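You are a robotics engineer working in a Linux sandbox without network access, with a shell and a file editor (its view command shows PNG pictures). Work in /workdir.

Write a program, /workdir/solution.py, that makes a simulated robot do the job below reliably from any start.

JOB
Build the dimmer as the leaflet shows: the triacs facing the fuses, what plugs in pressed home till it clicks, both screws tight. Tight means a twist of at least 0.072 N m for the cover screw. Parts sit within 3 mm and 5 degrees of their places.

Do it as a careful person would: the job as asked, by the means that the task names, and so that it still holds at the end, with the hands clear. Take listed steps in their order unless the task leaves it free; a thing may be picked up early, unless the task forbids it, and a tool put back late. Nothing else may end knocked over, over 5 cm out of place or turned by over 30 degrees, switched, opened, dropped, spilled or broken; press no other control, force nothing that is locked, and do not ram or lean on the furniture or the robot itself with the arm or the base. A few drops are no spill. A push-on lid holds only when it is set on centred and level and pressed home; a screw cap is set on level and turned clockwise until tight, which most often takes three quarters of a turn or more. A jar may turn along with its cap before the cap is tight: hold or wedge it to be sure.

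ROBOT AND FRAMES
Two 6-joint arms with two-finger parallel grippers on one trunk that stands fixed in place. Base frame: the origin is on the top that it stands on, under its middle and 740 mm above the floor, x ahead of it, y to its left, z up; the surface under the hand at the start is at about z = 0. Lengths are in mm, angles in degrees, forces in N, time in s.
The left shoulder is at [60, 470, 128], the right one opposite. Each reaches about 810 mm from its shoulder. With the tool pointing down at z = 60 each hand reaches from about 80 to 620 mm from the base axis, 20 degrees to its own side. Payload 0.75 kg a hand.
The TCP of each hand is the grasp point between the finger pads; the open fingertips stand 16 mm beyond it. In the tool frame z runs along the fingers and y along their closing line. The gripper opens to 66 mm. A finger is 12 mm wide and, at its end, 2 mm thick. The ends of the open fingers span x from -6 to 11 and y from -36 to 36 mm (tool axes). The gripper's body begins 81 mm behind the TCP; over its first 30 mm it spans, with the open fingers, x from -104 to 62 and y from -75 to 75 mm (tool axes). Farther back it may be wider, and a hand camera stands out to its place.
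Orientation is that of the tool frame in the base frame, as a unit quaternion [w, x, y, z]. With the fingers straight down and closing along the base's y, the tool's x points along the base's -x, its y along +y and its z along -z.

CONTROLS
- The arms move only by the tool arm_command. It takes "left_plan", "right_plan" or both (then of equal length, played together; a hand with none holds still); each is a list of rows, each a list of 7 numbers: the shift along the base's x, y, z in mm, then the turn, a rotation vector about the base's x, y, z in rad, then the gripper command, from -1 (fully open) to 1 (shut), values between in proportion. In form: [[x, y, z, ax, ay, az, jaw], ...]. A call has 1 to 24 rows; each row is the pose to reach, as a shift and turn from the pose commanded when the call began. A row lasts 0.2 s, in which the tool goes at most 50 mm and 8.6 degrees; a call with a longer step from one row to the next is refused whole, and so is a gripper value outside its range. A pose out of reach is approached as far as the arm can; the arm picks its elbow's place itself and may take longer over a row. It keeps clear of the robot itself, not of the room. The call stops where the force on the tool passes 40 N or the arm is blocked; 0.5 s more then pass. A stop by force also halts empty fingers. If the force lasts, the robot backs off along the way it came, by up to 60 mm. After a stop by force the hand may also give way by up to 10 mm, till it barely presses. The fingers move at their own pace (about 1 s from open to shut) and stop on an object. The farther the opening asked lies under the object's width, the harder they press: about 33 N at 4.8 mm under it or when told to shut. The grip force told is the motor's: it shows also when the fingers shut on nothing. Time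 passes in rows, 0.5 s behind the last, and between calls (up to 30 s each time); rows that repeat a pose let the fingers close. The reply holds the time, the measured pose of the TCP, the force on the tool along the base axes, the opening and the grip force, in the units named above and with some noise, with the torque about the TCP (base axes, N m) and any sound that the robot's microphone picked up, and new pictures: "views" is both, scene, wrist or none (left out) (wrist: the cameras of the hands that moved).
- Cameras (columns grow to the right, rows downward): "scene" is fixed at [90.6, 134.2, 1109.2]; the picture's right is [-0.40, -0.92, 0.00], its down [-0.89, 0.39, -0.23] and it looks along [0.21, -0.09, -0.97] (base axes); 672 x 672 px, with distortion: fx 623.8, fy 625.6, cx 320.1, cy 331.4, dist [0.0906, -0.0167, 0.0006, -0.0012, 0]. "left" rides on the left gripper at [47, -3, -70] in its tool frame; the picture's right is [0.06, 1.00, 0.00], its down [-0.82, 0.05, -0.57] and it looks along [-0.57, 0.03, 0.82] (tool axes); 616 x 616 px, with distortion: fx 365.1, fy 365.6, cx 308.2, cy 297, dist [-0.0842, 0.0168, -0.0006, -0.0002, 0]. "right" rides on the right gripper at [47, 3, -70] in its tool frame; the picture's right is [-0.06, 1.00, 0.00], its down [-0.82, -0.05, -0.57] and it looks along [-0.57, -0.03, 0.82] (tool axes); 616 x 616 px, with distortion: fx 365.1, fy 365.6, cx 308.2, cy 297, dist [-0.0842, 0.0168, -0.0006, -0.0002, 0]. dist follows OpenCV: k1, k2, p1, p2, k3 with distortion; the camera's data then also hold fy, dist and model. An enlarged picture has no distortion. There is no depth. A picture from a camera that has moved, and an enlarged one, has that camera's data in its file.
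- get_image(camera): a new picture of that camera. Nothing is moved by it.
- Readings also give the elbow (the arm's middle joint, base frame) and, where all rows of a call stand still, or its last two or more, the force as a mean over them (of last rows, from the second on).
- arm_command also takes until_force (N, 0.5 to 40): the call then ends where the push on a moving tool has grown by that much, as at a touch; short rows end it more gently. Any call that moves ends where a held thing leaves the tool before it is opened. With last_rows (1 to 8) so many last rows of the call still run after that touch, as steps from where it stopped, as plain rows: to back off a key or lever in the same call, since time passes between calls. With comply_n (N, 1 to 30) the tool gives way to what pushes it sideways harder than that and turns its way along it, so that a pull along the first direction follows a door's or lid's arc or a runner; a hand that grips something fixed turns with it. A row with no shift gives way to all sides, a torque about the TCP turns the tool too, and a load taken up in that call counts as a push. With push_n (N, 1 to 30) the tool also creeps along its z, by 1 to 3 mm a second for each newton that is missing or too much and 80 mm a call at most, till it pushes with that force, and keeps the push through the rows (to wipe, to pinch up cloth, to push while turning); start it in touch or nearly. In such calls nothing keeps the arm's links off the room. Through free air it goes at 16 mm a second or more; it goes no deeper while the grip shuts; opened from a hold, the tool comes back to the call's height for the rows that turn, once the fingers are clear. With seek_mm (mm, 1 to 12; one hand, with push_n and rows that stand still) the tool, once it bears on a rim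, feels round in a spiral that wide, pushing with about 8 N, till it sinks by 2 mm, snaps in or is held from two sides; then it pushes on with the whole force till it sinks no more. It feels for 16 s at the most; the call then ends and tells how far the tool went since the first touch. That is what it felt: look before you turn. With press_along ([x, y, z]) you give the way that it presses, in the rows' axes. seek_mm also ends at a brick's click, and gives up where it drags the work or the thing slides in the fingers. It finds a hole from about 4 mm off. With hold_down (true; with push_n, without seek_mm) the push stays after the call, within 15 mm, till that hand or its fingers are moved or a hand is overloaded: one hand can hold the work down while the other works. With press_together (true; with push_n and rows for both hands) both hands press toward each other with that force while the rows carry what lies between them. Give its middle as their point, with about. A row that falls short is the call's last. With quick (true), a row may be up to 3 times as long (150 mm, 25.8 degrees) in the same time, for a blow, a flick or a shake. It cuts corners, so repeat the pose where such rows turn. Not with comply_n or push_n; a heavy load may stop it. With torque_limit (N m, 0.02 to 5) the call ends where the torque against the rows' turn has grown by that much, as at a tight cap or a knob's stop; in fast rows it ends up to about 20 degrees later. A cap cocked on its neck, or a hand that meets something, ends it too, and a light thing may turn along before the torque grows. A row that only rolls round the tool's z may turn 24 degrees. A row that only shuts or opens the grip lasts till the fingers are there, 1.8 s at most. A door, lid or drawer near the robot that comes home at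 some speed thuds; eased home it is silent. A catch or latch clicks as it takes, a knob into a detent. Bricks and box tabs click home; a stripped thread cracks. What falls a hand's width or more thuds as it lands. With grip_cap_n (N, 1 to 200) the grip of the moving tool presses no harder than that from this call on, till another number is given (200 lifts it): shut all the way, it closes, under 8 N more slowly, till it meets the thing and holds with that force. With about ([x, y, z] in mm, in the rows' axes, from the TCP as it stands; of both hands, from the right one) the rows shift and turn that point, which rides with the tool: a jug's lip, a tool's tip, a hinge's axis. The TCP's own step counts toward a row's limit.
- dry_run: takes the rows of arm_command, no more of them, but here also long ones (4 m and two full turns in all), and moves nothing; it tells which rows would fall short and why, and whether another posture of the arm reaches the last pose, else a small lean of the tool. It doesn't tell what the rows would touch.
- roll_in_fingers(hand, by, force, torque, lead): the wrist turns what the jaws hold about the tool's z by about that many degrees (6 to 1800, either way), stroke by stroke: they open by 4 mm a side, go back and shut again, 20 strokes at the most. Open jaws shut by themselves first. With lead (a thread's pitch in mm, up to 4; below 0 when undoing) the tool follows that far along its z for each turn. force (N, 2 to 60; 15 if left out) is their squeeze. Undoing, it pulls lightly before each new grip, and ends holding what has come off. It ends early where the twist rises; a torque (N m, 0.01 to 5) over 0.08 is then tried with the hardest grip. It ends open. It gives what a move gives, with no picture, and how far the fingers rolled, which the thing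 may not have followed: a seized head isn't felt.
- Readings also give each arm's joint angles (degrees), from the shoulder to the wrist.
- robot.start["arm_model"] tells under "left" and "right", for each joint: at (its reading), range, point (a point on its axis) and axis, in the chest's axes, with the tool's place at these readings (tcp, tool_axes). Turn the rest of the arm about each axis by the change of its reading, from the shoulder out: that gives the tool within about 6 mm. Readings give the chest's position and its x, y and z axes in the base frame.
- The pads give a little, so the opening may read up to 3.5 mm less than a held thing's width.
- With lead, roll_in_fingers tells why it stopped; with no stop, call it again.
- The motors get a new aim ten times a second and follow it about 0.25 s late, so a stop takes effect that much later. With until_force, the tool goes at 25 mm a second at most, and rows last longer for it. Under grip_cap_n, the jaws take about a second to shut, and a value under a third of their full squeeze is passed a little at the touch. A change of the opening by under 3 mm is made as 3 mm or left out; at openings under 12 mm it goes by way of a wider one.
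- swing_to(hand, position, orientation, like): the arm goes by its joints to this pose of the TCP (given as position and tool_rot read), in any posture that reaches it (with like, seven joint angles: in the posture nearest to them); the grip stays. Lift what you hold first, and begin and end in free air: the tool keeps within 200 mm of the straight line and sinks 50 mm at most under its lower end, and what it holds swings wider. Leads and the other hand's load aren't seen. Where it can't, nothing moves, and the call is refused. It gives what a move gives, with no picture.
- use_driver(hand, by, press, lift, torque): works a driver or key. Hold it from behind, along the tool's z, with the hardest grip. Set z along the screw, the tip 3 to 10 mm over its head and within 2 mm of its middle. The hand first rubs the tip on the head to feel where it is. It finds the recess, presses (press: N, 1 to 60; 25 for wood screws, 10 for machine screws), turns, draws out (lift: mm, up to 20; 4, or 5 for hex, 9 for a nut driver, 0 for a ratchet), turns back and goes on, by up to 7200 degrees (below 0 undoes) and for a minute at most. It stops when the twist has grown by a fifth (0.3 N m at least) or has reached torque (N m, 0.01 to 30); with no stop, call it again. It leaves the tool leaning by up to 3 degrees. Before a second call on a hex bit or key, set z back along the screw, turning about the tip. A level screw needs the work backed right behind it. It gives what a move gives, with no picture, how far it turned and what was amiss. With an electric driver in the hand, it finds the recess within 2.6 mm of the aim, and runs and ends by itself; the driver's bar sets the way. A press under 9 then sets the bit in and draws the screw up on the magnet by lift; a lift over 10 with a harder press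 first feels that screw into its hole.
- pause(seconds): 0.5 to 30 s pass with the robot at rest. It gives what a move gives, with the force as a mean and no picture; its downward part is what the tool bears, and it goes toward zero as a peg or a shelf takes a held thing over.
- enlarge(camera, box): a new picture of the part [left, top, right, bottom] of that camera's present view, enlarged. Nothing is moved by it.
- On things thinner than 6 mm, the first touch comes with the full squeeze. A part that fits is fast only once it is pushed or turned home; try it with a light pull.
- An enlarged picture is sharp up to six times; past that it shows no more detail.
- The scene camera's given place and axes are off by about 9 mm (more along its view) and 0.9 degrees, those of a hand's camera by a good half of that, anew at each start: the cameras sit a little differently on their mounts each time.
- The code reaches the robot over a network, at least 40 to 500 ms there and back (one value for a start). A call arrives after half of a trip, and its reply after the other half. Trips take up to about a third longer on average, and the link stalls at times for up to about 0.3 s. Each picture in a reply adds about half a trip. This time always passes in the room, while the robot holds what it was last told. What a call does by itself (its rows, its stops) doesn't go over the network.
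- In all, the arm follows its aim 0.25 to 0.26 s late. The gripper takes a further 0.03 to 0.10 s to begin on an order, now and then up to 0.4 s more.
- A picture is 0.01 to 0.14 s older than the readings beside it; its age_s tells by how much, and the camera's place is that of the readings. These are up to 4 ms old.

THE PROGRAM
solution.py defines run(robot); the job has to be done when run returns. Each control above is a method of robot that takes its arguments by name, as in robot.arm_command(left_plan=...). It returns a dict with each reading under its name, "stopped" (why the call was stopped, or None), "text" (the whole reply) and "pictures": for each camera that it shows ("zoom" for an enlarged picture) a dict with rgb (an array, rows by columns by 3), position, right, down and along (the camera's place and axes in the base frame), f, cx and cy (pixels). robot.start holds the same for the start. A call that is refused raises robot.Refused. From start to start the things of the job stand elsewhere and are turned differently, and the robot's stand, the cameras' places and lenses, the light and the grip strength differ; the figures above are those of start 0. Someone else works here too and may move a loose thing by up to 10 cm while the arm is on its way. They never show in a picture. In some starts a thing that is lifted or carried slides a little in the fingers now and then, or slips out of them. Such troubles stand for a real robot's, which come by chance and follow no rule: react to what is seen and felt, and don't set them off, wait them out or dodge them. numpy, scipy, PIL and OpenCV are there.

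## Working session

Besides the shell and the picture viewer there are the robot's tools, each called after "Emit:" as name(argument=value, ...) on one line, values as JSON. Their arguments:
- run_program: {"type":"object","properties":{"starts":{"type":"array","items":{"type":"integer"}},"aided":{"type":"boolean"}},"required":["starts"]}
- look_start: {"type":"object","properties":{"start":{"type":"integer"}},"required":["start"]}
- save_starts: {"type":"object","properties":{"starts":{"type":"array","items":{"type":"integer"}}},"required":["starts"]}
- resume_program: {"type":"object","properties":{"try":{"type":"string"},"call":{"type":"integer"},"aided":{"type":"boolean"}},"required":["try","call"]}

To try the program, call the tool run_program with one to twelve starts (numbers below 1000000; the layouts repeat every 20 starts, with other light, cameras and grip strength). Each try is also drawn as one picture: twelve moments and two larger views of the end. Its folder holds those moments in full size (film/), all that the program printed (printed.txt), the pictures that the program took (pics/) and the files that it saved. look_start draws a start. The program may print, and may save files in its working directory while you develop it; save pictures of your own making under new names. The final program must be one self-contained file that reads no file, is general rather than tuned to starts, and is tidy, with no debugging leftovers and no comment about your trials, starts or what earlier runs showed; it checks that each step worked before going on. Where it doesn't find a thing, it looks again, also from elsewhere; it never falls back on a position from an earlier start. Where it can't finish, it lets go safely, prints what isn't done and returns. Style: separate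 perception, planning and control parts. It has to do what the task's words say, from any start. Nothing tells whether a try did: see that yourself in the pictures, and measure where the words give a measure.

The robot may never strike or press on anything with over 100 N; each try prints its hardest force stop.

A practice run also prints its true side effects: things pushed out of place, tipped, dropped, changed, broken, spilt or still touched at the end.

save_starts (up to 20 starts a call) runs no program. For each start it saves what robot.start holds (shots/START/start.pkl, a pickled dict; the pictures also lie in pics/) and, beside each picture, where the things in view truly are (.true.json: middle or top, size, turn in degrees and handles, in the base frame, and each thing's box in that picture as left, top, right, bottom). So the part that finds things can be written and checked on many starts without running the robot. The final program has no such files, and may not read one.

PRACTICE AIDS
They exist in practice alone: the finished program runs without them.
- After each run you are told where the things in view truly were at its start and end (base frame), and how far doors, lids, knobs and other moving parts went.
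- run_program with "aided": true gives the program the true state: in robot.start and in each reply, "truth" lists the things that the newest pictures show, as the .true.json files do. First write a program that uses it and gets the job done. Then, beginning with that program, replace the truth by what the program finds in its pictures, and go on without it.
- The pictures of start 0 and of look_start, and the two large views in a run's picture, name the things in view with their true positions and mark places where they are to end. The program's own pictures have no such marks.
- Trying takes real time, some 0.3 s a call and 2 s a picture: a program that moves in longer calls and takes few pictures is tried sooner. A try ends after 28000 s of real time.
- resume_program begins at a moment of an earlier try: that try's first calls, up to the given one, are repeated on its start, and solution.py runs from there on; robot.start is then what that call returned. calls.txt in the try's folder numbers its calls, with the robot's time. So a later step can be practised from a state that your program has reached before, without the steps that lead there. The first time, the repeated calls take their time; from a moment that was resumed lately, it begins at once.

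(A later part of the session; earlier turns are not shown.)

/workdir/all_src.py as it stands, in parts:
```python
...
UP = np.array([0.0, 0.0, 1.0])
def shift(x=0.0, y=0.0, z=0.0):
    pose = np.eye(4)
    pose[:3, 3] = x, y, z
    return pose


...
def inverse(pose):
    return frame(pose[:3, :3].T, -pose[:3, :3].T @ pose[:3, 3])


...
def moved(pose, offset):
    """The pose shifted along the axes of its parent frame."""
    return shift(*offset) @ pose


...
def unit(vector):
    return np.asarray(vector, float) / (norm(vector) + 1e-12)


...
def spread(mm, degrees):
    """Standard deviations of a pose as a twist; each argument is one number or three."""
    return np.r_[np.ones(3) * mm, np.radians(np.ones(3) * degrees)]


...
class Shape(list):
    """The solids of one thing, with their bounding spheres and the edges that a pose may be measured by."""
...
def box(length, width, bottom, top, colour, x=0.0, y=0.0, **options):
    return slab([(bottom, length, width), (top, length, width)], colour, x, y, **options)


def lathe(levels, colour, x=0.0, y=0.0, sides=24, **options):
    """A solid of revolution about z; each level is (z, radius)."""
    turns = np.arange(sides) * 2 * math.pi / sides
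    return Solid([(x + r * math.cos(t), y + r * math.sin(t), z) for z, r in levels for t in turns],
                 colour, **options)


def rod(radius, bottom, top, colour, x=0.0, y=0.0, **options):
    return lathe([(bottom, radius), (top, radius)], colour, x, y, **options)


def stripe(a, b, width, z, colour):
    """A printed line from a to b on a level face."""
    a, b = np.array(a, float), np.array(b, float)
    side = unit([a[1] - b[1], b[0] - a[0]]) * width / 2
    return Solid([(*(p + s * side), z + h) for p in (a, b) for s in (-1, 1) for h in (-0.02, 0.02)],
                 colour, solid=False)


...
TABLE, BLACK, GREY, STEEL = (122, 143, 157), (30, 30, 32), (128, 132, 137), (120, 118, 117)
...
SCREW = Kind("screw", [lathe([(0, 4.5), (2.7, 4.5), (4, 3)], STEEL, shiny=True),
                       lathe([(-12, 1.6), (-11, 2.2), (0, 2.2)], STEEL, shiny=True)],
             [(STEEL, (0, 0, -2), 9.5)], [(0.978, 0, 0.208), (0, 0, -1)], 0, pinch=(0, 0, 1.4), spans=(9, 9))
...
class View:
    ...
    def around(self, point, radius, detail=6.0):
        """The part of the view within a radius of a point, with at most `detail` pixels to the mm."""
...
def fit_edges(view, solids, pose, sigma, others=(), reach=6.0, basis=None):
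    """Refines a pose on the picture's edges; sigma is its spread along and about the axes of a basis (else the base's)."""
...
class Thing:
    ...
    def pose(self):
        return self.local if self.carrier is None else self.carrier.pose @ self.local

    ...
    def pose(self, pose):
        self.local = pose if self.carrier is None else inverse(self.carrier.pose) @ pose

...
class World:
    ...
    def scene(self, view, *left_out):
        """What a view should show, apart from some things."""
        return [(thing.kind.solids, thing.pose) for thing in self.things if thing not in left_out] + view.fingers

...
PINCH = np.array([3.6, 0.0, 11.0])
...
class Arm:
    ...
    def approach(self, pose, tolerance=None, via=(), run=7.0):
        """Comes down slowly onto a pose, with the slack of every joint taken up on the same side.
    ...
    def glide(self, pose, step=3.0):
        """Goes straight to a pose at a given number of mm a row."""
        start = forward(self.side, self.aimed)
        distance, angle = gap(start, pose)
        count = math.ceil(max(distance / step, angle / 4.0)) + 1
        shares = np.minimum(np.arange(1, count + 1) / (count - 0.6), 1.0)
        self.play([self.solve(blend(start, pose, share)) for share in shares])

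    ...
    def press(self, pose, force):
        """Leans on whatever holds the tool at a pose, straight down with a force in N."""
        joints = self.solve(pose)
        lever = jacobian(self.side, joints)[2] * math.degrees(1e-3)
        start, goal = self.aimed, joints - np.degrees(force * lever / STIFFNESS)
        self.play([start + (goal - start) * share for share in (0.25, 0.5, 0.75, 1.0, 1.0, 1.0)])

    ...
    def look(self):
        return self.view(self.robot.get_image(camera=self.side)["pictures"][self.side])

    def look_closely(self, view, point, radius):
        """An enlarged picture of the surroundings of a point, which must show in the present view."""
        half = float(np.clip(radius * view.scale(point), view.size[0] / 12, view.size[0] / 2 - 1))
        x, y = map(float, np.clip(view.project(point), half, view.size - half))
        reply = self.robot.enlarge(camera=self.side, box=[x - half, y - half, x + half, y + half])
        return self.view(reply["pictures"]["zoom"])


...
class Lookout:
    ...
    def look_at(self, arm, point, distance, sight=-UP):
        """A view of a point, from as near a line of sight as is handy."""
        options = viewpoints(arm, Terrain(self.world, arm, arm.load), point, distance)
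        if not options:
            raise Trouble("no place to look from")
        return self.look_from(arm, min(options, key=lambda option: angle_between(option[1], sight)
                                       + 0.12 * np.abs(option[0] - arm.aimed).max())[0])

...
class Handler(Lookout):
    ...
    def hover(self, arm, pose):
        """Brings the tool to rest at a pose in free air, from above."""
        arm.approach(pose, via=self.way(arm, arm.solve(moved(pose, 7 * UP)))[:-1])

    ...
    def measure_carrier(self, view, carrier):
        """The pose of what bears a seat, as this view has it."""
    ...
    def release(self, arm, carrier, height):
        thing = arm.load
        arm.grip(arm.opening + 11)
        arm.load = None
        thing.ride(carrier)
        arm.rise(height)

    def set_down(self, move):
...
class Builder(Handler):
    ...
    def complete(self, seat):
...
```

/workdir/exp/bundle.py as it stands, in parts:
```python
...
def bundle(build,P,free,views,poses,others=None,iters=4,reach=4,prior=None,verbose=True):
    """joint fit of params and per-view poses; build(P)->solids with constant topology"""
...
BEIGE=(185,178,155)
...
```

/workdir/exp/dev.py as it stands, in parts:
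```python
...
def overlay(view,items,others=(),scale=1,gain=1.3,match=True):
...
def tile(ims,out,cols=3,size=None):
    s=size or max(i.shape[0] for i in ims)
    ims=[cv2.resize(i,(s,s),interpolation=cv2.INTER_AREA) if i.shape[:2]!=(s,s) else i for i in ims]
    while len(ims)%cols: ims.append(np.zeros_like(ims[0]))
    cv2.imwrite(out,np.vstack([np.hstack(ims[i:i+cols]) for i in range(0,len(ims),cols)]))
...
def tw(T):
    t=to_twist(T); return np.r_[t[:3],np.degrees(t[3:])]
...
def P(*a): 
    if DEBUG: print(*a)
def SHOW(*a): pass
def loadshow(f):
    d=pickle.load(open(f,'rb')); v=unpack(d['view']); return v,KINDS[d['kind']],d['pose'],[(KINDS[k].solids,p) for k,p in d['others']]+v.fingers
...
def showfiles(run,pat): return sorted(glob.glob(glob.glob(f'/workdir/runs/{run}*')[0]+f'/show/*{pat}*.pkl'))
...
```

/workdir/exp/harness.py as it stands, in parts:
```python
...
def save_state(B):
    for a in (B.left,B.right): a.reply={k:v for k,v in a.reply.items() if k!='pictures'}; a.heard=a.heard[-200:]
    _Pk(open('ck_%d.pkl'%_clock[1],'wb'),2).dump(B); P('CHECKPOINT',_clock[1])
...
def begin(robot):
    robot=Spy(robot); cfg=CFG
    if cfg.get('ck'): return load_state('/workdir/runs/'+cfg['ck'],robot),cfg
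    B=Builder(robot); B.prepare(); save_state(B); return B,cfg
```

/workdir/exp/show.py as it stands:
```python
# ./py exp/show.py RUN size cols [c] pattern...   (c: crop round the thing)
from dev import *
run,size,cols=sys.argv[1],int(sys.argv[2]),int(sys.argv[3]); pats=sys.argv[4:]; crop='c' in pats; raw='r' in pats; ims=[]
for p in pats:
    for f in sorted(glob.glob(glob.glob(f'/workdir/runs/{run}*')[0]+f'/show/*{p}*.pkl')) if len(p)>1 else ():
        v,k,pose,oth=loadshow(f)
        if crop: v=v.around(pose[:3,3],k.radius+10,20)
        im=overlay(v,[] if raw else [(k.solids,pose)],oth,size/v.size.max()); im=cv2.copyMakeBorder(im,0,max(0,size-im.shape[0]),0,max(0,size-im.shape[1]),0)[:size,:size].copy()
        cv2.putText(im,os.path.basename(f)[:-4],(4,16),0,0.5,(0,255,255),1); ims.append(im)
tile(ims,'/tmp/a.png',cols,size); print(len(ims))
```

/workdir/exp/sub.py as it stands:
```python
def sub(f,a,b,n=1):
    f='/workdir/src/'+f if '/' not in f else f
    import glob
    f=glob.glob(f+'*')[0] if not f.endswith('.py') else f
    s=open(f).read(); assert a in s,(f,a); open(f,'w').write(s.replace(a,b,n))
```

View /tmp/a.png

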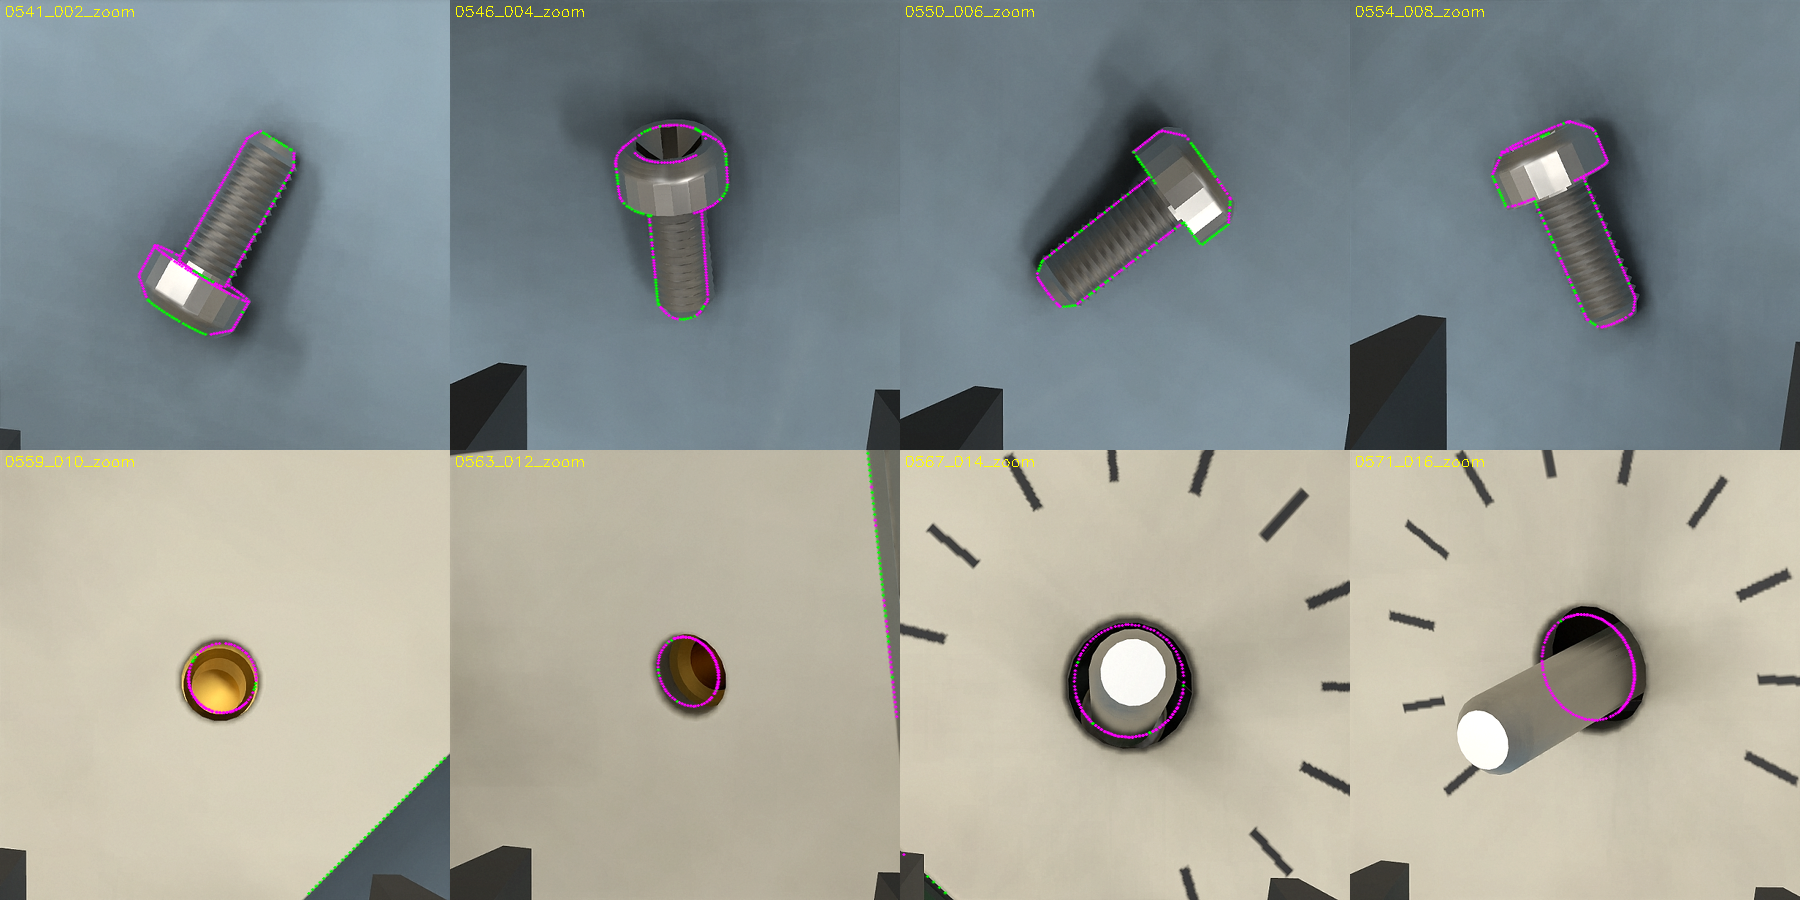

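```bash
cd /workdir && cat exp/bundle.py; ./py exp/show.py 028 600 2 carrier
```

```text
import sys; sys.path.insert(0,'/workdir/exp')
from dev import *
def bundle(build,P,free,views,poses,others=None,iters=4,reach=4,prior=None,verbose=True):
    """joint fit of params and per-view poses; build(P)->solids with constant topology"""
    P=dict(P); poses=list(poses)
    for it in range(iters):
        S=build(P); A=np.zeros((len(free),)*2); b=np.zeros(len(free)); qs=[]
        Sd=[build({**P,k:P[k]+0.02}) for k in free]
        allv=np.vstack([s.points for s in S]); dv=[np.vstack([s.points for s in S2])-allv for S2 in Sd]
        E=np.vstack([s.edges for s in S if s.fit]); 
        own=np.concatenate([[i]*len(s.edges) for i,s in enumerate(S) if s.fit]); off0=np.r_[0,np.cumsum([len(s.points) for s in S])]
        i0=np.array([off0[o]+np.linalg.norm(S[o].points-e[:3],axis=1).argmin() for e,o in zip(E,own)])
        i1=np.array([off0[o]+np.linalg.norm(S[o].points-e[3:6],axis=1).argmin() for e,o in zip(E,own)])
        for k,v in enumerate(views):
            ot=others[k] if others else ()
            sig=prior if prior is not None else spread(20,10)
            f=fit_edges(v,S,poses[k],sig,ot,reach=reach); poses[k]=f.pose; qs.append(f.quality)
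            o=Outline(v,S,f.pose,ot,limit=1500)
            if len(o.points)<20: continue
            px,n,off,found=o.match(v,f.pose,reach)
            d=E[:,3:6]-E[:,:3]; L2=(d*d).sum(1)
            t=np.clip(((o.points[:,None]-E[None,:,:3])*d).sum(-1)/L2,0,1)
            dist=np.linalg.norm(E[None,:,:3]+t[...,None]*d-o.points[:,None],axis=-1); e=dist.argmin(1); t=t[np.arange(len(e)),e][:,None]
            J=np.stack([((v.project(apply(f.pose,o.points+D[i0[e]]*(1-t)+D[i1[e]]*t))-px)*n).sum(1)/0.02 for D in dv],1)
            hs=[0.01]*3+[1e-4]*3
            K=np.stack([((v.project(apply(f.pose@from_twist(r),o.points))-px)*n).sum(1) for r in np.diag(hs)],1)/hs
            w=found/(1+(off/(reach*(0.6 if it<iters/2 else 0.25)))**2)**2
            KK=K.T@(K*w[:,None])+np.diag(1/sig**2); JK=J.T@(K*w[:,None])
            A+=J.T@(J*w[:,None])-JK@np.linalg.solve(KK,JK.T); b+=J.T@(w*off)-JK@np.linalg.solve(KK,K.T@(w*off))
        dp=np.linalg.solve(A+np.eye(len(free))*2,b)
        for k,x in zip(free,dp): P[k]+=x
    if verbose: print('q',np.array(qs)); print({k:(round(float(P[k]),2),round(float(s),2)) for k,s in zip(free,np.sqrt(np.diag(np.linalg.inv(A+np.eye(len(free))*1e-3)))*3)})
    return P,poses
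def socket(x,y,a,b,z,h,t,c,col):
    out=[]
    for s in (-1,1):
        prof=[(0,0),(t,0),(t,h),(t-0.3,h),(0,h-c)]
        out.append(Solid([(x+e*(a/2+t),y+s*(b/2+u),z+w) for u,w in prof for e in(-1,1)],col))
        out.append(Solid([(x+s*(a/2+u),y+e*(b/2+t),z+w) for u,w in prof for e in(-1,1)],col))
    return out
def finger(F,opening):
    out=[]
    for s in (-1,1):
        pts=[]
        for d in (0,52):
            for x in (F['x0']-F['xa']*d/55,F['x1']+F['xb']*d/55):
                for y in (F['y0']+F['ya']*d/55,F['y1']+F['yb']*d/55): pts.append((x,s*(opening/2+y),F['z']-d))
        out.append(Solid(pts,(38,38,38)))
        out.append(Solid([(x,s*(opening/2+y),z) for z in (-34,-81) for x in (-24,27) for y in (3,26)],(38,38,38),fit=False))
    return out
F0=dict(x0=-2.6,x1=9.4,xa=19,xb=14,y0=0,y1=2,ya=4.4,yb=22,z=16)
def toolpose(r,side): return frame(qm(r[side+'_tool_rot']),r[side+'_position'])
F1=dict(x0=-2.6,x1=7.4,xa=18.55,xb=12.27,y0=0,y1=1.5,ya=5.4,yb=24,z=16)
GREY=(128,126,128);BRASS=(200,155,55);GREEN=(60,135,75)
B0=dict(w=196,yb=72,yf=-100,t=3,sx=60,sy=55,sr=4,sh=11,px=80,pr=5,ph=58,fr=7,fh=11,tx=47,ty=-86,ta=30.6,tb=14.6,th=6,tt=2,tc=2)
def base(P):
    S=[box(P['w'],P['yb']-P['yf'],0,P['t'],GREY,0,(P['yb']+P['yf'])/2)]
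    for s in (-1,1):
        S+=[box(170,3,2,10,GREY,0,s*67.5,fit=False),box(3,120,2,10,GREY,s*93.5,0,fit=False)]
        S+=[lathe([(2,P['pr']),(P['ph']-1.5,P['pr']),(P['ph'],P['pr']-1.2)],BRASS,s*P['px']),rod(P['fr'],2,P['fh'],BRASS,s*P['px'])]
        S+=socket(s*P['tx'],P['ty'],P['ta'],P['tb'],P['t'],P['th'],P['tt'],P['tc'],GREEN)
    for i in (-1,0,1):
        for j in (-1,0,1): S.append(rod(P['sr'],2,P['sh'],BRASS,i*P['sx'],j*P['sy']))
    return S
def calib_fingers(v,opening=66):
    S=finger(F1,opening)
    tr=[shift(*t) for t in itertools.product(np.arange(-13.5,13.6,1.5),repeat=3)]
    p,sc=search_edges(v,S,np.eye(4),tr,5)
    return fit_edges(v,S,p,spread(4,0.35),reach=8)
PCB=(48,96,58);TRACE=(66,135,80);IVORY=(185,175,150);BLACK=(28,28,28);BLUE=(45,85,155);STEEL=(175,172,172)
D0=dict(w=178,d=126,t=1.6,tx=47,ty=46,ta=26.8,tb=18.8,th=6.5,tt=1.7,ra=28.8,rb=20.8,rh=6.5,c1=-28,c2=-50,ca=26.8,cb=11.8,ch=5,
 fw=30,fd=26,fh=28,fy=3,px=47,py=12,pr=4.7,ph=19,pc=3,pt=3.1,qy=-50,qh=13,qw=14,qr=3,qt=62,qb=19,hx=80,hr=6,tw=2.6,
 a1=26,a2=69,a3=76,b1=45.5,b2=-50.4,kx=14.5,ky=-20,kh=15,kw=8,kl=6,ex=20.6,eh=13)
def board(P):
    t=P['t']; S=[box(P['w'],P['d'],0,t,PCB),box(P['fw'],P['fd'],1,P['fh'],BLUE,0,P['fy'])]
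    S+=socket(0,P['ty'],P['ra'],P['rb'],t,P['rh'],P['tt'],2,BLACK)
    for y in (P['c1'],P['c2']): S+=socket(0,y,P['ca'],P['cb'],t,P['ch'],P['tt'],2,BLACK)
    for s in (-1,1):
        S+=socket(s*P['tx'],P['ty'],P['ta'],P['tb'],t,P['th'],P['tt'],2,IVORY)
        S+=[lathe([(1,P['pr']),(P['ph']-P['pc'],P['pr']),(P['ph'],P['pt'])],IVORY,s*P['px'],P['py'])]
        S+=[box(P['qw'],P['qw'],1,P['qh'],(45,85,65),s*P['px'],P['qy']),rod(P['qr'],1,P['qt'],(150,150,150),s*P['px'],P['qy']),rod(4,1,P['qb'],(150,150,150),s*P['px'],P['qy'])]
        S+=[rod(P['hr'],t-.02,t+.02,TABLE,s*P['hx'],0,solid=False)]
        for a,b in [((P['a1'],-12),(P['a1'],4)),((P['a2'],20),(P['a2'],33)),((P['a3'],-58),(P['a3'],-30)),((18,P['b1']),(30,P['b1'])),((18,P['b2']),(36,P['b2']))]:
            S.append(stripe((s*a[0],a[1]),(s*b[0],b[1]),P['tw'],t,TRACE))
        for e in (-1,1):
            S+=[box(P['kl'],2*P['kw'],1,P['kh'],STEEL,s*P['px']+e*P['kx'],P['ky'],fit=False),box(1.5,8,1,P['eh'],STEEL,s*P['px']+e*P['ex'],P['ky'],fit=False)]
    return S
BEIGE=(185,178,155)
C0=dict(w=196,d=144,h=58,hx=80,hr=3,kx=47,ky=-50,kr=4.5,bl=84,bw=10,bb=71,bt=81,lx=37,lw=10,by=0,v0=22,v1=67,vy=25,vs=6,vw=2)
def cover(P):
    h=P['h']; S=[box(P['w'],P['d'],0,h,BEIGE),box(P['bl'],P['bw'],P['bb'],P['bt'],BLACK,0,P['by'])]
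    for s in (-1,1):
        S+=[box(P['lw'],P['lw'],h-1,P['bb']+1,BLACK,s*P['lx'],P['by'])]
        S+=[rod(P['hr'],h-.02,h+.02,BLACK,s*P['hx'],0,solid=False),rod(P['kr'],h-.02,h+.02,BLACK,s*P['kx'],P['ky'],solid=False)]
        S+=[stripe((s*P['v0'],P['vy']+k*P['vs']),(s*P['v1'],P['vy']+k*P['vs']),P['vw'],h,BLACK) for k in range(5)]
    return S
def coarse(v,S,p,ot=(),re=30,angs=(-4,-2,0,2,4),dzs=(-20,-10,0,10,20)):
    sc0=v.scale(p[:3,3])
    for re,stp in ((re,re/10),(re/5,re/20)):
        tr=[t@shift(0,0,dz)@rot_z(a) for t in slides(p,np.eye(3),re,stp) for a in angs for dz in dzs]
        p,sc=search_edges(v,S,p,tr,max(2,stp*sc0),ot); dzs=(-5,0,5)
    f=fit_edges(v,S,p,spread(20,4),ot,reach=max(8,4*sc0)); return fit_edges(v,S,f.pose,spread(20,4),ot,reach=6)
import lib0
X0L=from_twist([47.42,-2.8,-69.68,-0.49,-0.46,1.46])
def start0view(pic):
    "left view of start 0 with the calibration applied"
    v=View(pic); T=v.pose@inverse(X0L); q=lib0.ik('left',T[:3,3],T[:3,:3])+[-0.2,-0.23,-0.22,1.76,2.17,1.9]
    p,R=lib0.fk('left',q); T=frame(R,p); v.pose=T@from_twist([-0.33,-0.15,11.37,0.004,0.006,0])@X0L
    return v,[(finger(F1,66),v.pose@inverse(X0L)@from_twist([1.35,-0.11,-10.13,*np.radians([-0.13,0.56,0.53])]))]
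4
```

View /tmp/a.png

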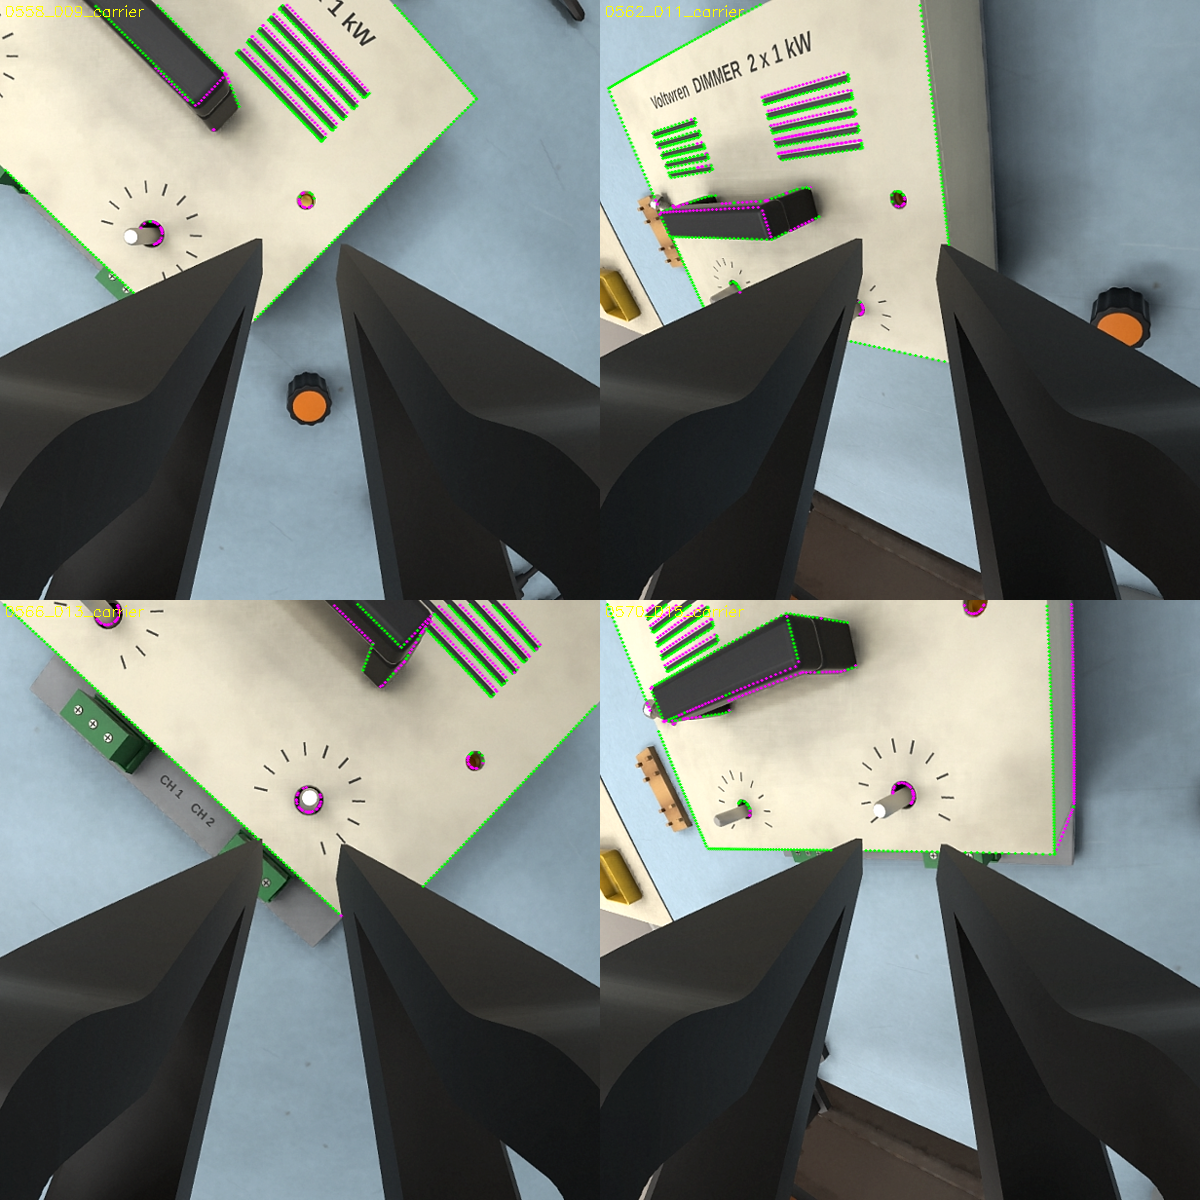

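```bash
cd /workdir && cat > /tmp/t.py <<'E'
from dev import *
import bundle as bd
fs=showfiles('028','carrier')+showfiles('027','carrier')+showfiles('026','0489')+showfiles('026','0498')+showfiles('026','0506')
L=[loadshow(f) for f in fs]
def cover(P):
    h=52; S=[box(196,144,h-P['h'],h,BEIGE),box(P['bl'],P['bw'],P['bb'],P['bt'],BLACK)]
    for s in (-1,1):
        S+=[box(P['lw'],P['bw'],h-1,P['bb'],BLACK,s*(P['bl']-P['lw'])/2)]
        S+=[rod(P['hr'],h-.02,h+.02,BLACK,s*P['hx'],0,solid=False),rod(P['kr'],h-.02,h+.02,BLACK,s*P['kx'],P['ky'],solid=False)]
        S+=[stripe((s*P['v0'],P['vy']+k*P['vs']),(s*P['v1'],P['vy']+k*P['vs']),P['vw'],h,BLACK) for k in range(5)]
    return Shape(S)
P0=dict(h=52,hx=80,hr=3.2,kx=47,ky=-50,kr=4.8,bl=78,bw=12,bb=70,bt=79,lw=8,v0=25.2,v1=68.8,vy=20.2,vs=5.5,vw=2.4)
Pn,poses=bd.bundle(cover,P0,list(P0),[l[0] for l in L],[l[2]@shift(z=2) for l in L],[l[3] for l in L],iters=6,prior=spread(3,1))
for p in poses: print(p[:3,3],tw(p)[3:])
S=cover(Pn); tile([overlay(l[0],[(S,p)],l[3]) for l,p in list(zip(L,poses))[:9]],'/tmp/a.png',3,600)
E
./py /tmp/t.py
```

```text
q [0.95 0.93 0.96 0.89 0.98 0.93 0.91 0.88 0.91]
{'h': (55.26, 94.87), 'hx': (80.04, 0.15), 'hr': (3.35, 0.1), 'kx': (47.05, 0.12), 'ky': (-50.12, 0.09), 'kr': (5.12, 0.06), 'bl': (77.39, 0.25), 'bw': (12.97, 0.12), 'bb': (69.74, 0.5), 'bt': (79.62, 0.19), 'lw': (7.87, 0.44), 'v0': (25.17, 0.15), 'v1': (68.82, 0.15), 'vy': (20.14, 0.05), 'vs': (5.54, 0.01), 'vw': (2.07, 0.03)}
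[360.31 210.23   7.28] [ -0.2    0.03 -90.52]
[360.16 210.59   7.5 ] [  0.14   0.12 -90.5 ]
[360.45 210.07   7.98] [  0.01   0.17 -90.48]
[360.59 210.46   7.57] [  0.21   0.13 -90.52]
[360.59 210.11   7.59] [  0.24   0.05 -90.45]
[360.82 210.03   8.21] [  0.25  -0.34 -90.43]
[454.87 460.92   0.61] [  0.17   0.07 -88.22]
[361.5  211.13  35.1 ] [  0.19   0.28 -90.14]
[360.77 210.6    8.3 ] [  0.13   0.12 -90.44]
```

View /tmp/a.png

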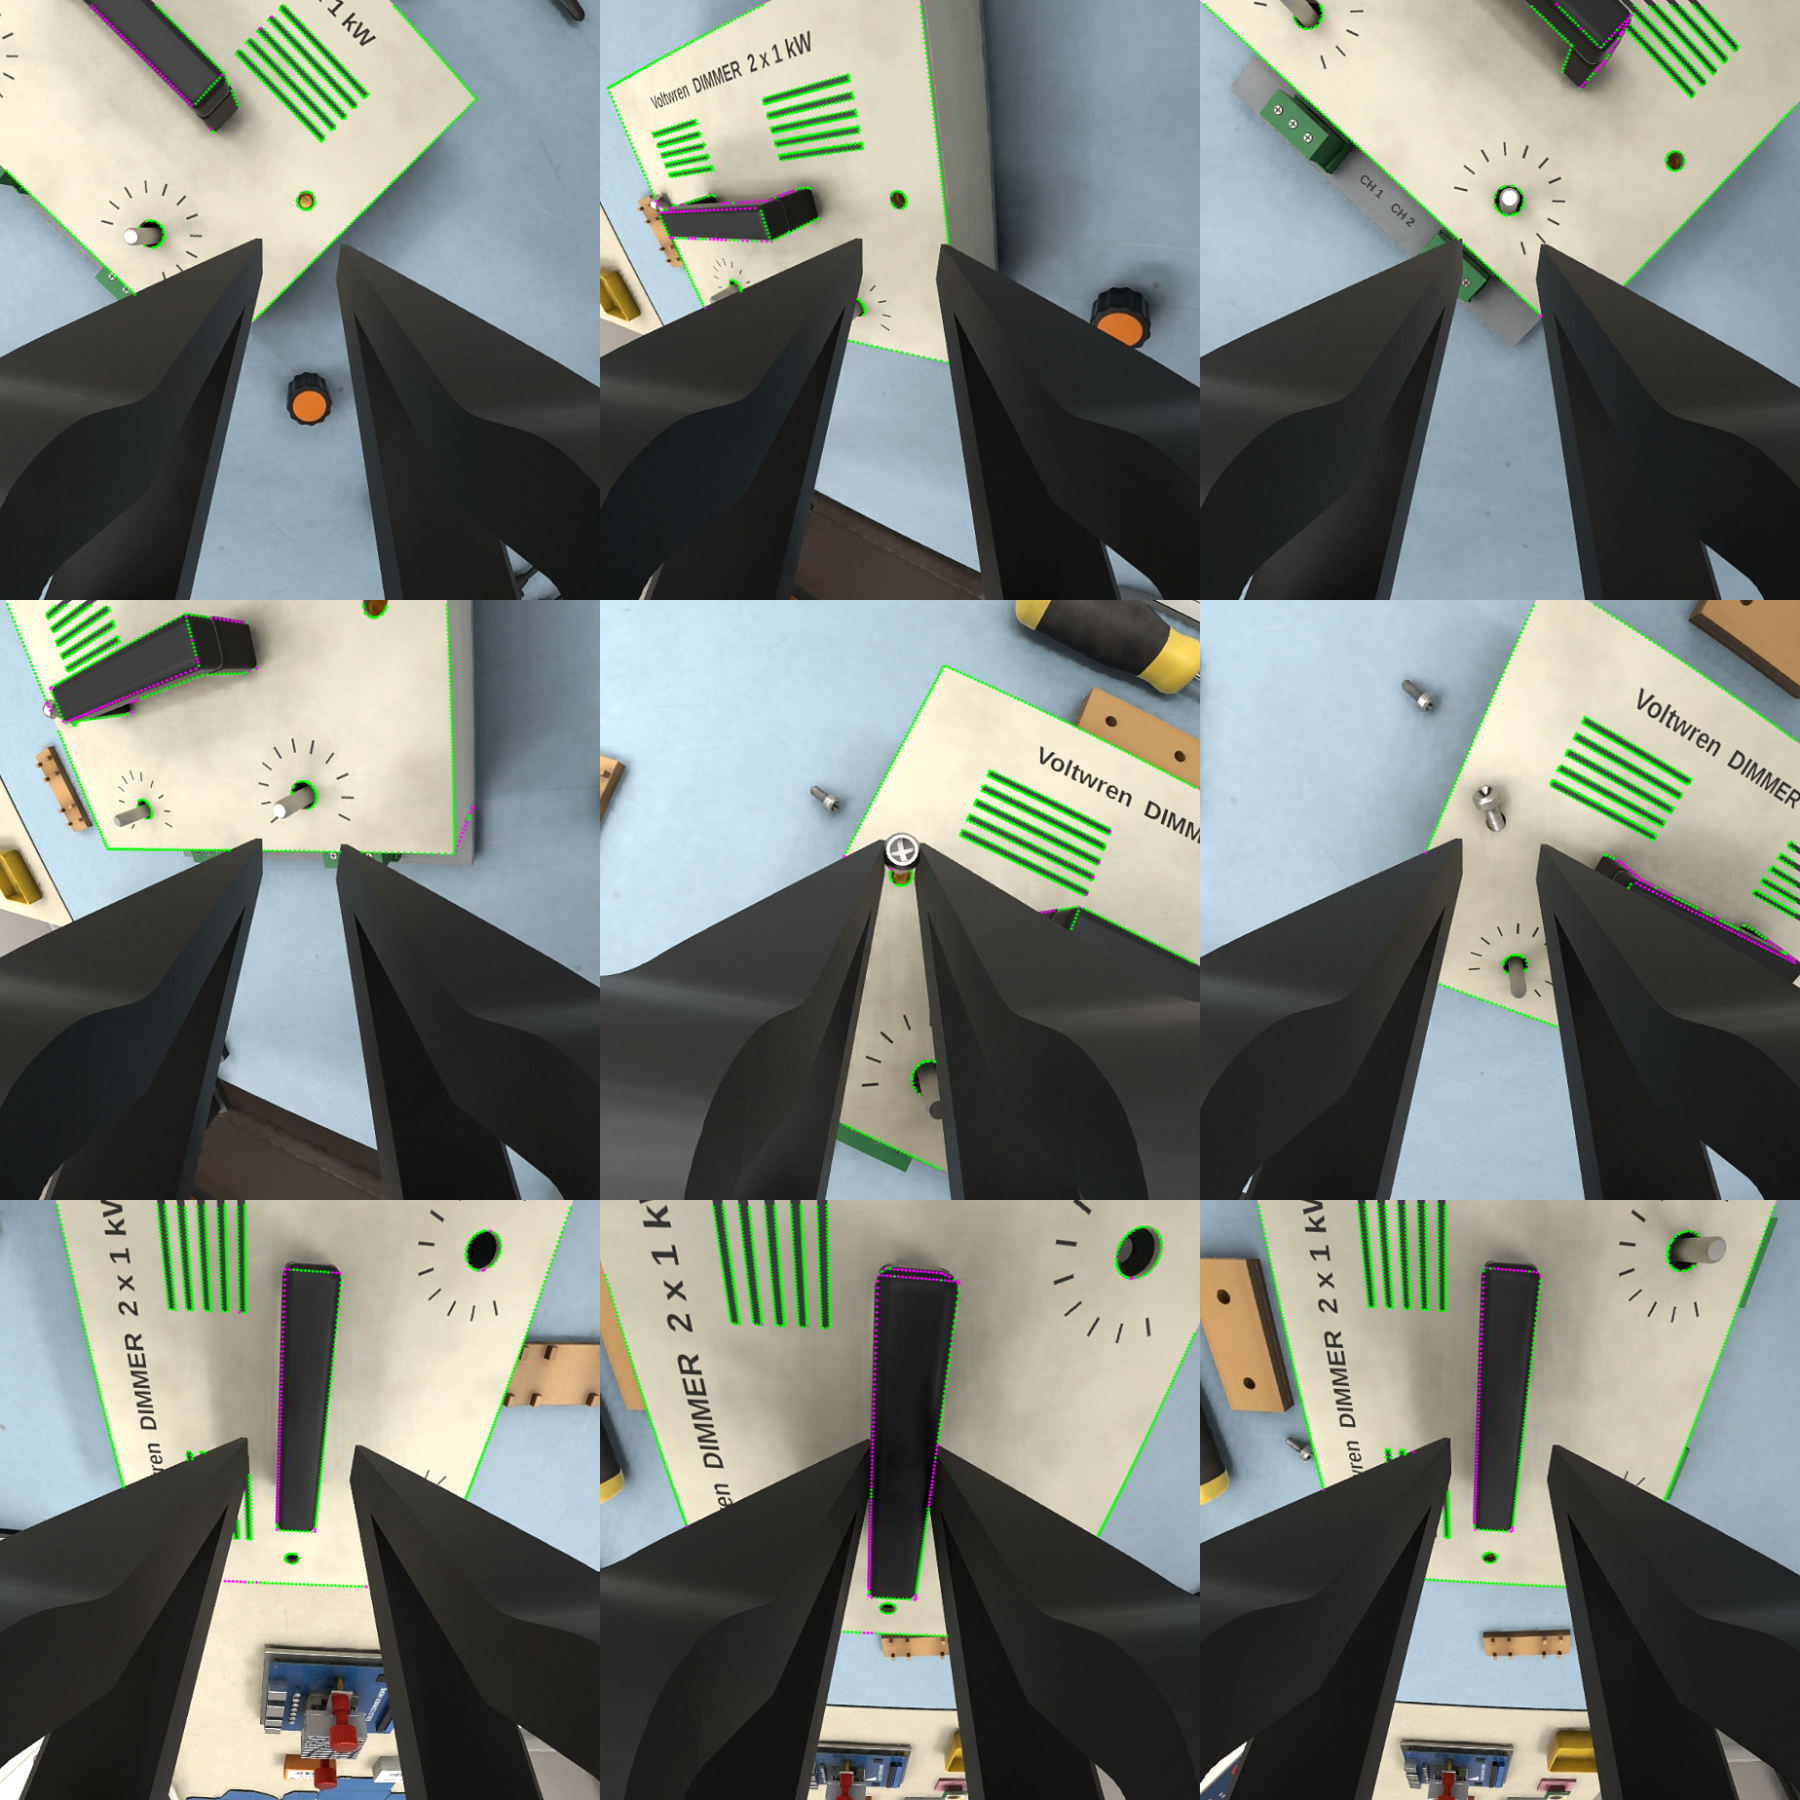

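```bash
cd /workdir && ./py - <<'E'
from sub import sub
sub('c_',"COVER_HEIGHT = 54.0","COVER_HEIGHT = 52.0")
sub('c_',"box(78, 12.5, 72, 81, BLACK)]","box(77.5, 12.8, 70, 79.7, BLACK)]")
sub('c_',"box(8, 12.5, top - 1, 72, BLACK, s * 35), rod(2.85,","box(8, 12.8, top - 1, 70, BLACK, s * 34.75), rod(3.3,")
sub('c_',"rod(4.3, top","rod(5.05, top")
sub('c_',"2.9, top, BLACK) for y in 20.2 + 5.5 *","2.05, top, BLACK) for y in 20.1 + 5.54 *")
sub('c_',"pinch=(0, 0, 73)","pinch=(0, 0, 72)")
sub('c_',"(0, 0, 77), 38","(0, 0, 76), 38")
sub('c_',"lathe([(-12, 1.6), (-11, 2.2), (0, 2.2)]","lathe([(-12, 1.6), (-11, 2.3), (0, 2.3)]")
sub('m_',"            self.set_down(move)\n","            self.set_down(move)\n            save_state(self) #dev\n")
E
cat > exp/e21.py <<'E'
def zoom(B,arm,tag,p,r=16,kind=None,pose=None):
    v=arm.look(); z=arm.look_closely(v,p,r); SHOW(tag,z,kind or SCREW,pose if pose is not None else shift(*p),[]); return v,z
def insert(self, move, seat, carrier, place):
    arm, thing = move.arm, move.arm.load
    self.hover(arm, moved(move.target @ inverse(thing.local), (seat.entry + 8) * UP))
    save_state(self)
    v,z=zoom(self,arm,'held',thing.pose[:3,3],14,SCREW,thing.pose)
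    fit=fit_edges(z.around(thing.pose[:3,3],14,9), SCREW.solids, thing.pose, spread((0.8, 0.3, 0.8), (1.0, 1.5, 1.0)), self.world.scene(z,thing), 10, arm.pose@shift(*PINCH))
    P('fit',fit.quality,fit.pose[:3,3]-thing.pose[:3,3]); thing.pose=fit.pose; SHOW('heldfit',z,SCREW,fit.pose,[])
    target=self.measure_carrier(v, carrier) @ place
    tool = target @ inverse(thing.local)
    arm.approach(moved(tool, (seat.entry + 2.5) * UP), 0.65)
    zoom(self,arm,'lined',thing.pose[:3,3],14,SCREW,thing.pose)
    for h in (3,1,-1,-3):
        arm.glide(moved(tool, h * UP), 1.0); P('lowered',h,arm.pose[:3,3]-tool[:3,3],arm.force)
    zoom(self,arm,'down',thing.pose[:3,3],14,SCREW,thing.pose)
    stuck=arm.pose
    for f in (8,12,0):
        arm.press(stuck,f); P('pressed',f,arm.pose[:3,3]-tool[:3,3],arm.force)
    self.release(arm, carrier, 28); thing.local=place
    zoom(self,arm,'let',thing.pose[:3,3],14,SCREW,thing.pose)
    for sight in (unit((1,0,-1)),unit((0,-1,-1))):
        self.look_at(arm,thing.pose[:3,3],135,sight); zoom(self,arm,'side',thing.pose[:3,3],14,SCREW,thing.pose)
Builder.insert=insert
def run(robot):
    try:
        B,cfg=begin(robot); B.complete(B.seats[13]); save_state(B)
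    except Exception: P(traceback.format_exc())
E
./res 026_start0 506 13 e21
```

```text
(no output)
```

Emit:
resume_program(try="026_start0", call=506)

```text
start 0: the program ran to its end; ended at 1275 s after 55 calls; force stops 0; side effects: none; picture: runs/029_start0/film.png
truly, at the start (base frame, mm): dimmer board middle [445.0, -14.0, 31.0], turned 86.0 degrees; ring choke middle [222.0, 264.0, 7.0], turned -60.0 degrees; ring choke middle [210.0, 330.0, 7.0], turned -109.0 degrees; dimmer cover middle [462.0, 466.0, 41.0], turned -88.0 degrees; cartridge fuse middle [310.0, 454.0, 11.0], turned -84.0 degrees; triac module middle [217.0, 506.0, 9.0], turned -43.0 degrees; yellow capacitor middle [203.0, 120.0, 6.0], turned 137.0 degrees; terminal block middle [150.0, 230.0, 7.0], turned 82.0 degrees; black knob middle [282.0, -33.0, 9.0], turned 52.0 degrees; cover screw middle [398.0, 347.0, 3.0], turned 127.0 degrees; cartridge fuse middle [354.0, 459.0, 11.0], turned -84.0 degrees; triac module middle [329.0, 383.0, 9.0], turned -122.0 degrees; yellow capacitor middle [495.0, 327.0, 6.0], turned -44.0 degrees; terminal block middle [126.0, 61.0, 7.0], turned -120.0 degrees; black knob middle [299.0, 58.0, 9.0], turned -83.0 degrees; cover screw middle [484.0, 275.0, 3.0], turned 21.0 degrees
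truly, at the end (base frame, mm): dimmer board middle [369.0, 215.0, 47.0], turned -90.0 degrees; dimmer cover middle [370.0, 216.0, 49.0], turned -90.0 degrees; terminal block middle [283.0, 262.0, 19.0], turned -90.0 degrees; black knob middle [282.0, -33.0, 9.0], turned 52.0 degrees; cover screw middle [398.0, 347.0, 3.0], turned 127.0 degrees; terminal block middle [283.0, 168.0, 19.0], turned 90.0 degrees; black knob middle [299.0, 58.0, 9.0], turned -83.0 degrees; cover screw middle [370.0, 295.0, 62.0], turned -132.0 degrees; dimmer chassis middle [356.0, 215.0, 29.0], turned -90.0 degrees; fuse rest middle [331.0, 458.0, 5.0], turned -83.0 degrees; screw rack middle [497.0, 215.0, 6.0], turned -90.0 degrees; cross screwdriver middle [547.0, 203.0, 15.0], turned -90.0 degrees; triac test rig middle [375.0, -500.0, 30.0], turned -90.0 degrees; green plug middle [280.0, -343.0, 6.0], turned -90.0 degrees; green lead middle [378.0, -324.0, 3.0]; green plug middle [280.0, -305.0, 6.0], turned -90.0 degrees
```

```bash
cd /workdir && ./lg 029 | head -70; ./py exp/show.py 029 450 4 held lined down let side
```

```text
[506|0] MOVE screw [471.7 271.77 4.44] cost 4 lean 10 10 [480. 380. 4.54]
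[509|1175] measure screw 0.73 32 0.76 [0.01 0.01 -6.62] [0.45 -0.74 -0.36]
[512|1183] at grasp [0.12 -0.2 -1.41 -0.04 0.19 0.42] [0.5 -0.2 2.2]
[513|1184] gripped 7.7 9 32.8
[516|1191] held screw 0.9 38 [-0.04 -0.2 0.04 0.02 0.62 0.66]
[518|1196] down [0.62 0.39 0.26 -0.05 -0.09 0.04] [-4.4 1.4 2.7]
[520|1200] CHECKPOINT 520
[520|1200] MOVE screw [480. 380. 4.54] cost 34 lean 35 43 True
[522|1205] measure screw 0.6 27 0.72 [-0. 0. -1.72] [-1.21 0.33 -0.1]
[524|1210] at grasp [-0.52 1.46 -0.65 -0.21 0.14 -0.07] [0.4 -0.1 2.7]
[525|1212] gripped 7.7 9 32.8
[528|1223] CHECKPOINT 528
[530|1223] fit 0.7222222222222222 [-0.06 0.06 -0.14]
[530|1223] carrier cover 0.98 783 [0.82 -0.07 -0.25 0.07 0.1 -0.05]
[537|1238] lowered 3 [0.2 0.09 2.89] [-0.3 -0.1 3.1]
[538|1240] lowered 1 [0.76 0.32 1.32] [-1.8 0.3 2.1]
[539|1242] lowered -1 [0.47 -0.08 -0.15] [-0.4 -0.3 4.2]
[540|1243] lowered -3 [0.5 -0.06 -0.34] [-3. -0.5 9.9]
[543|1246] pressed 8 [0.46 -0.12 -0.4] [-1.03 -1.52 10.68]
[544|1248] pressed 12 [0.47 -0.11 -0.59] [-0.33 0.4 12.96]
[545|1250] pressed 0 [0.52 -0.03 -0.4] [-1.1 1.59 4.22]
[561|1274] CHECKPOINT 561
8
```

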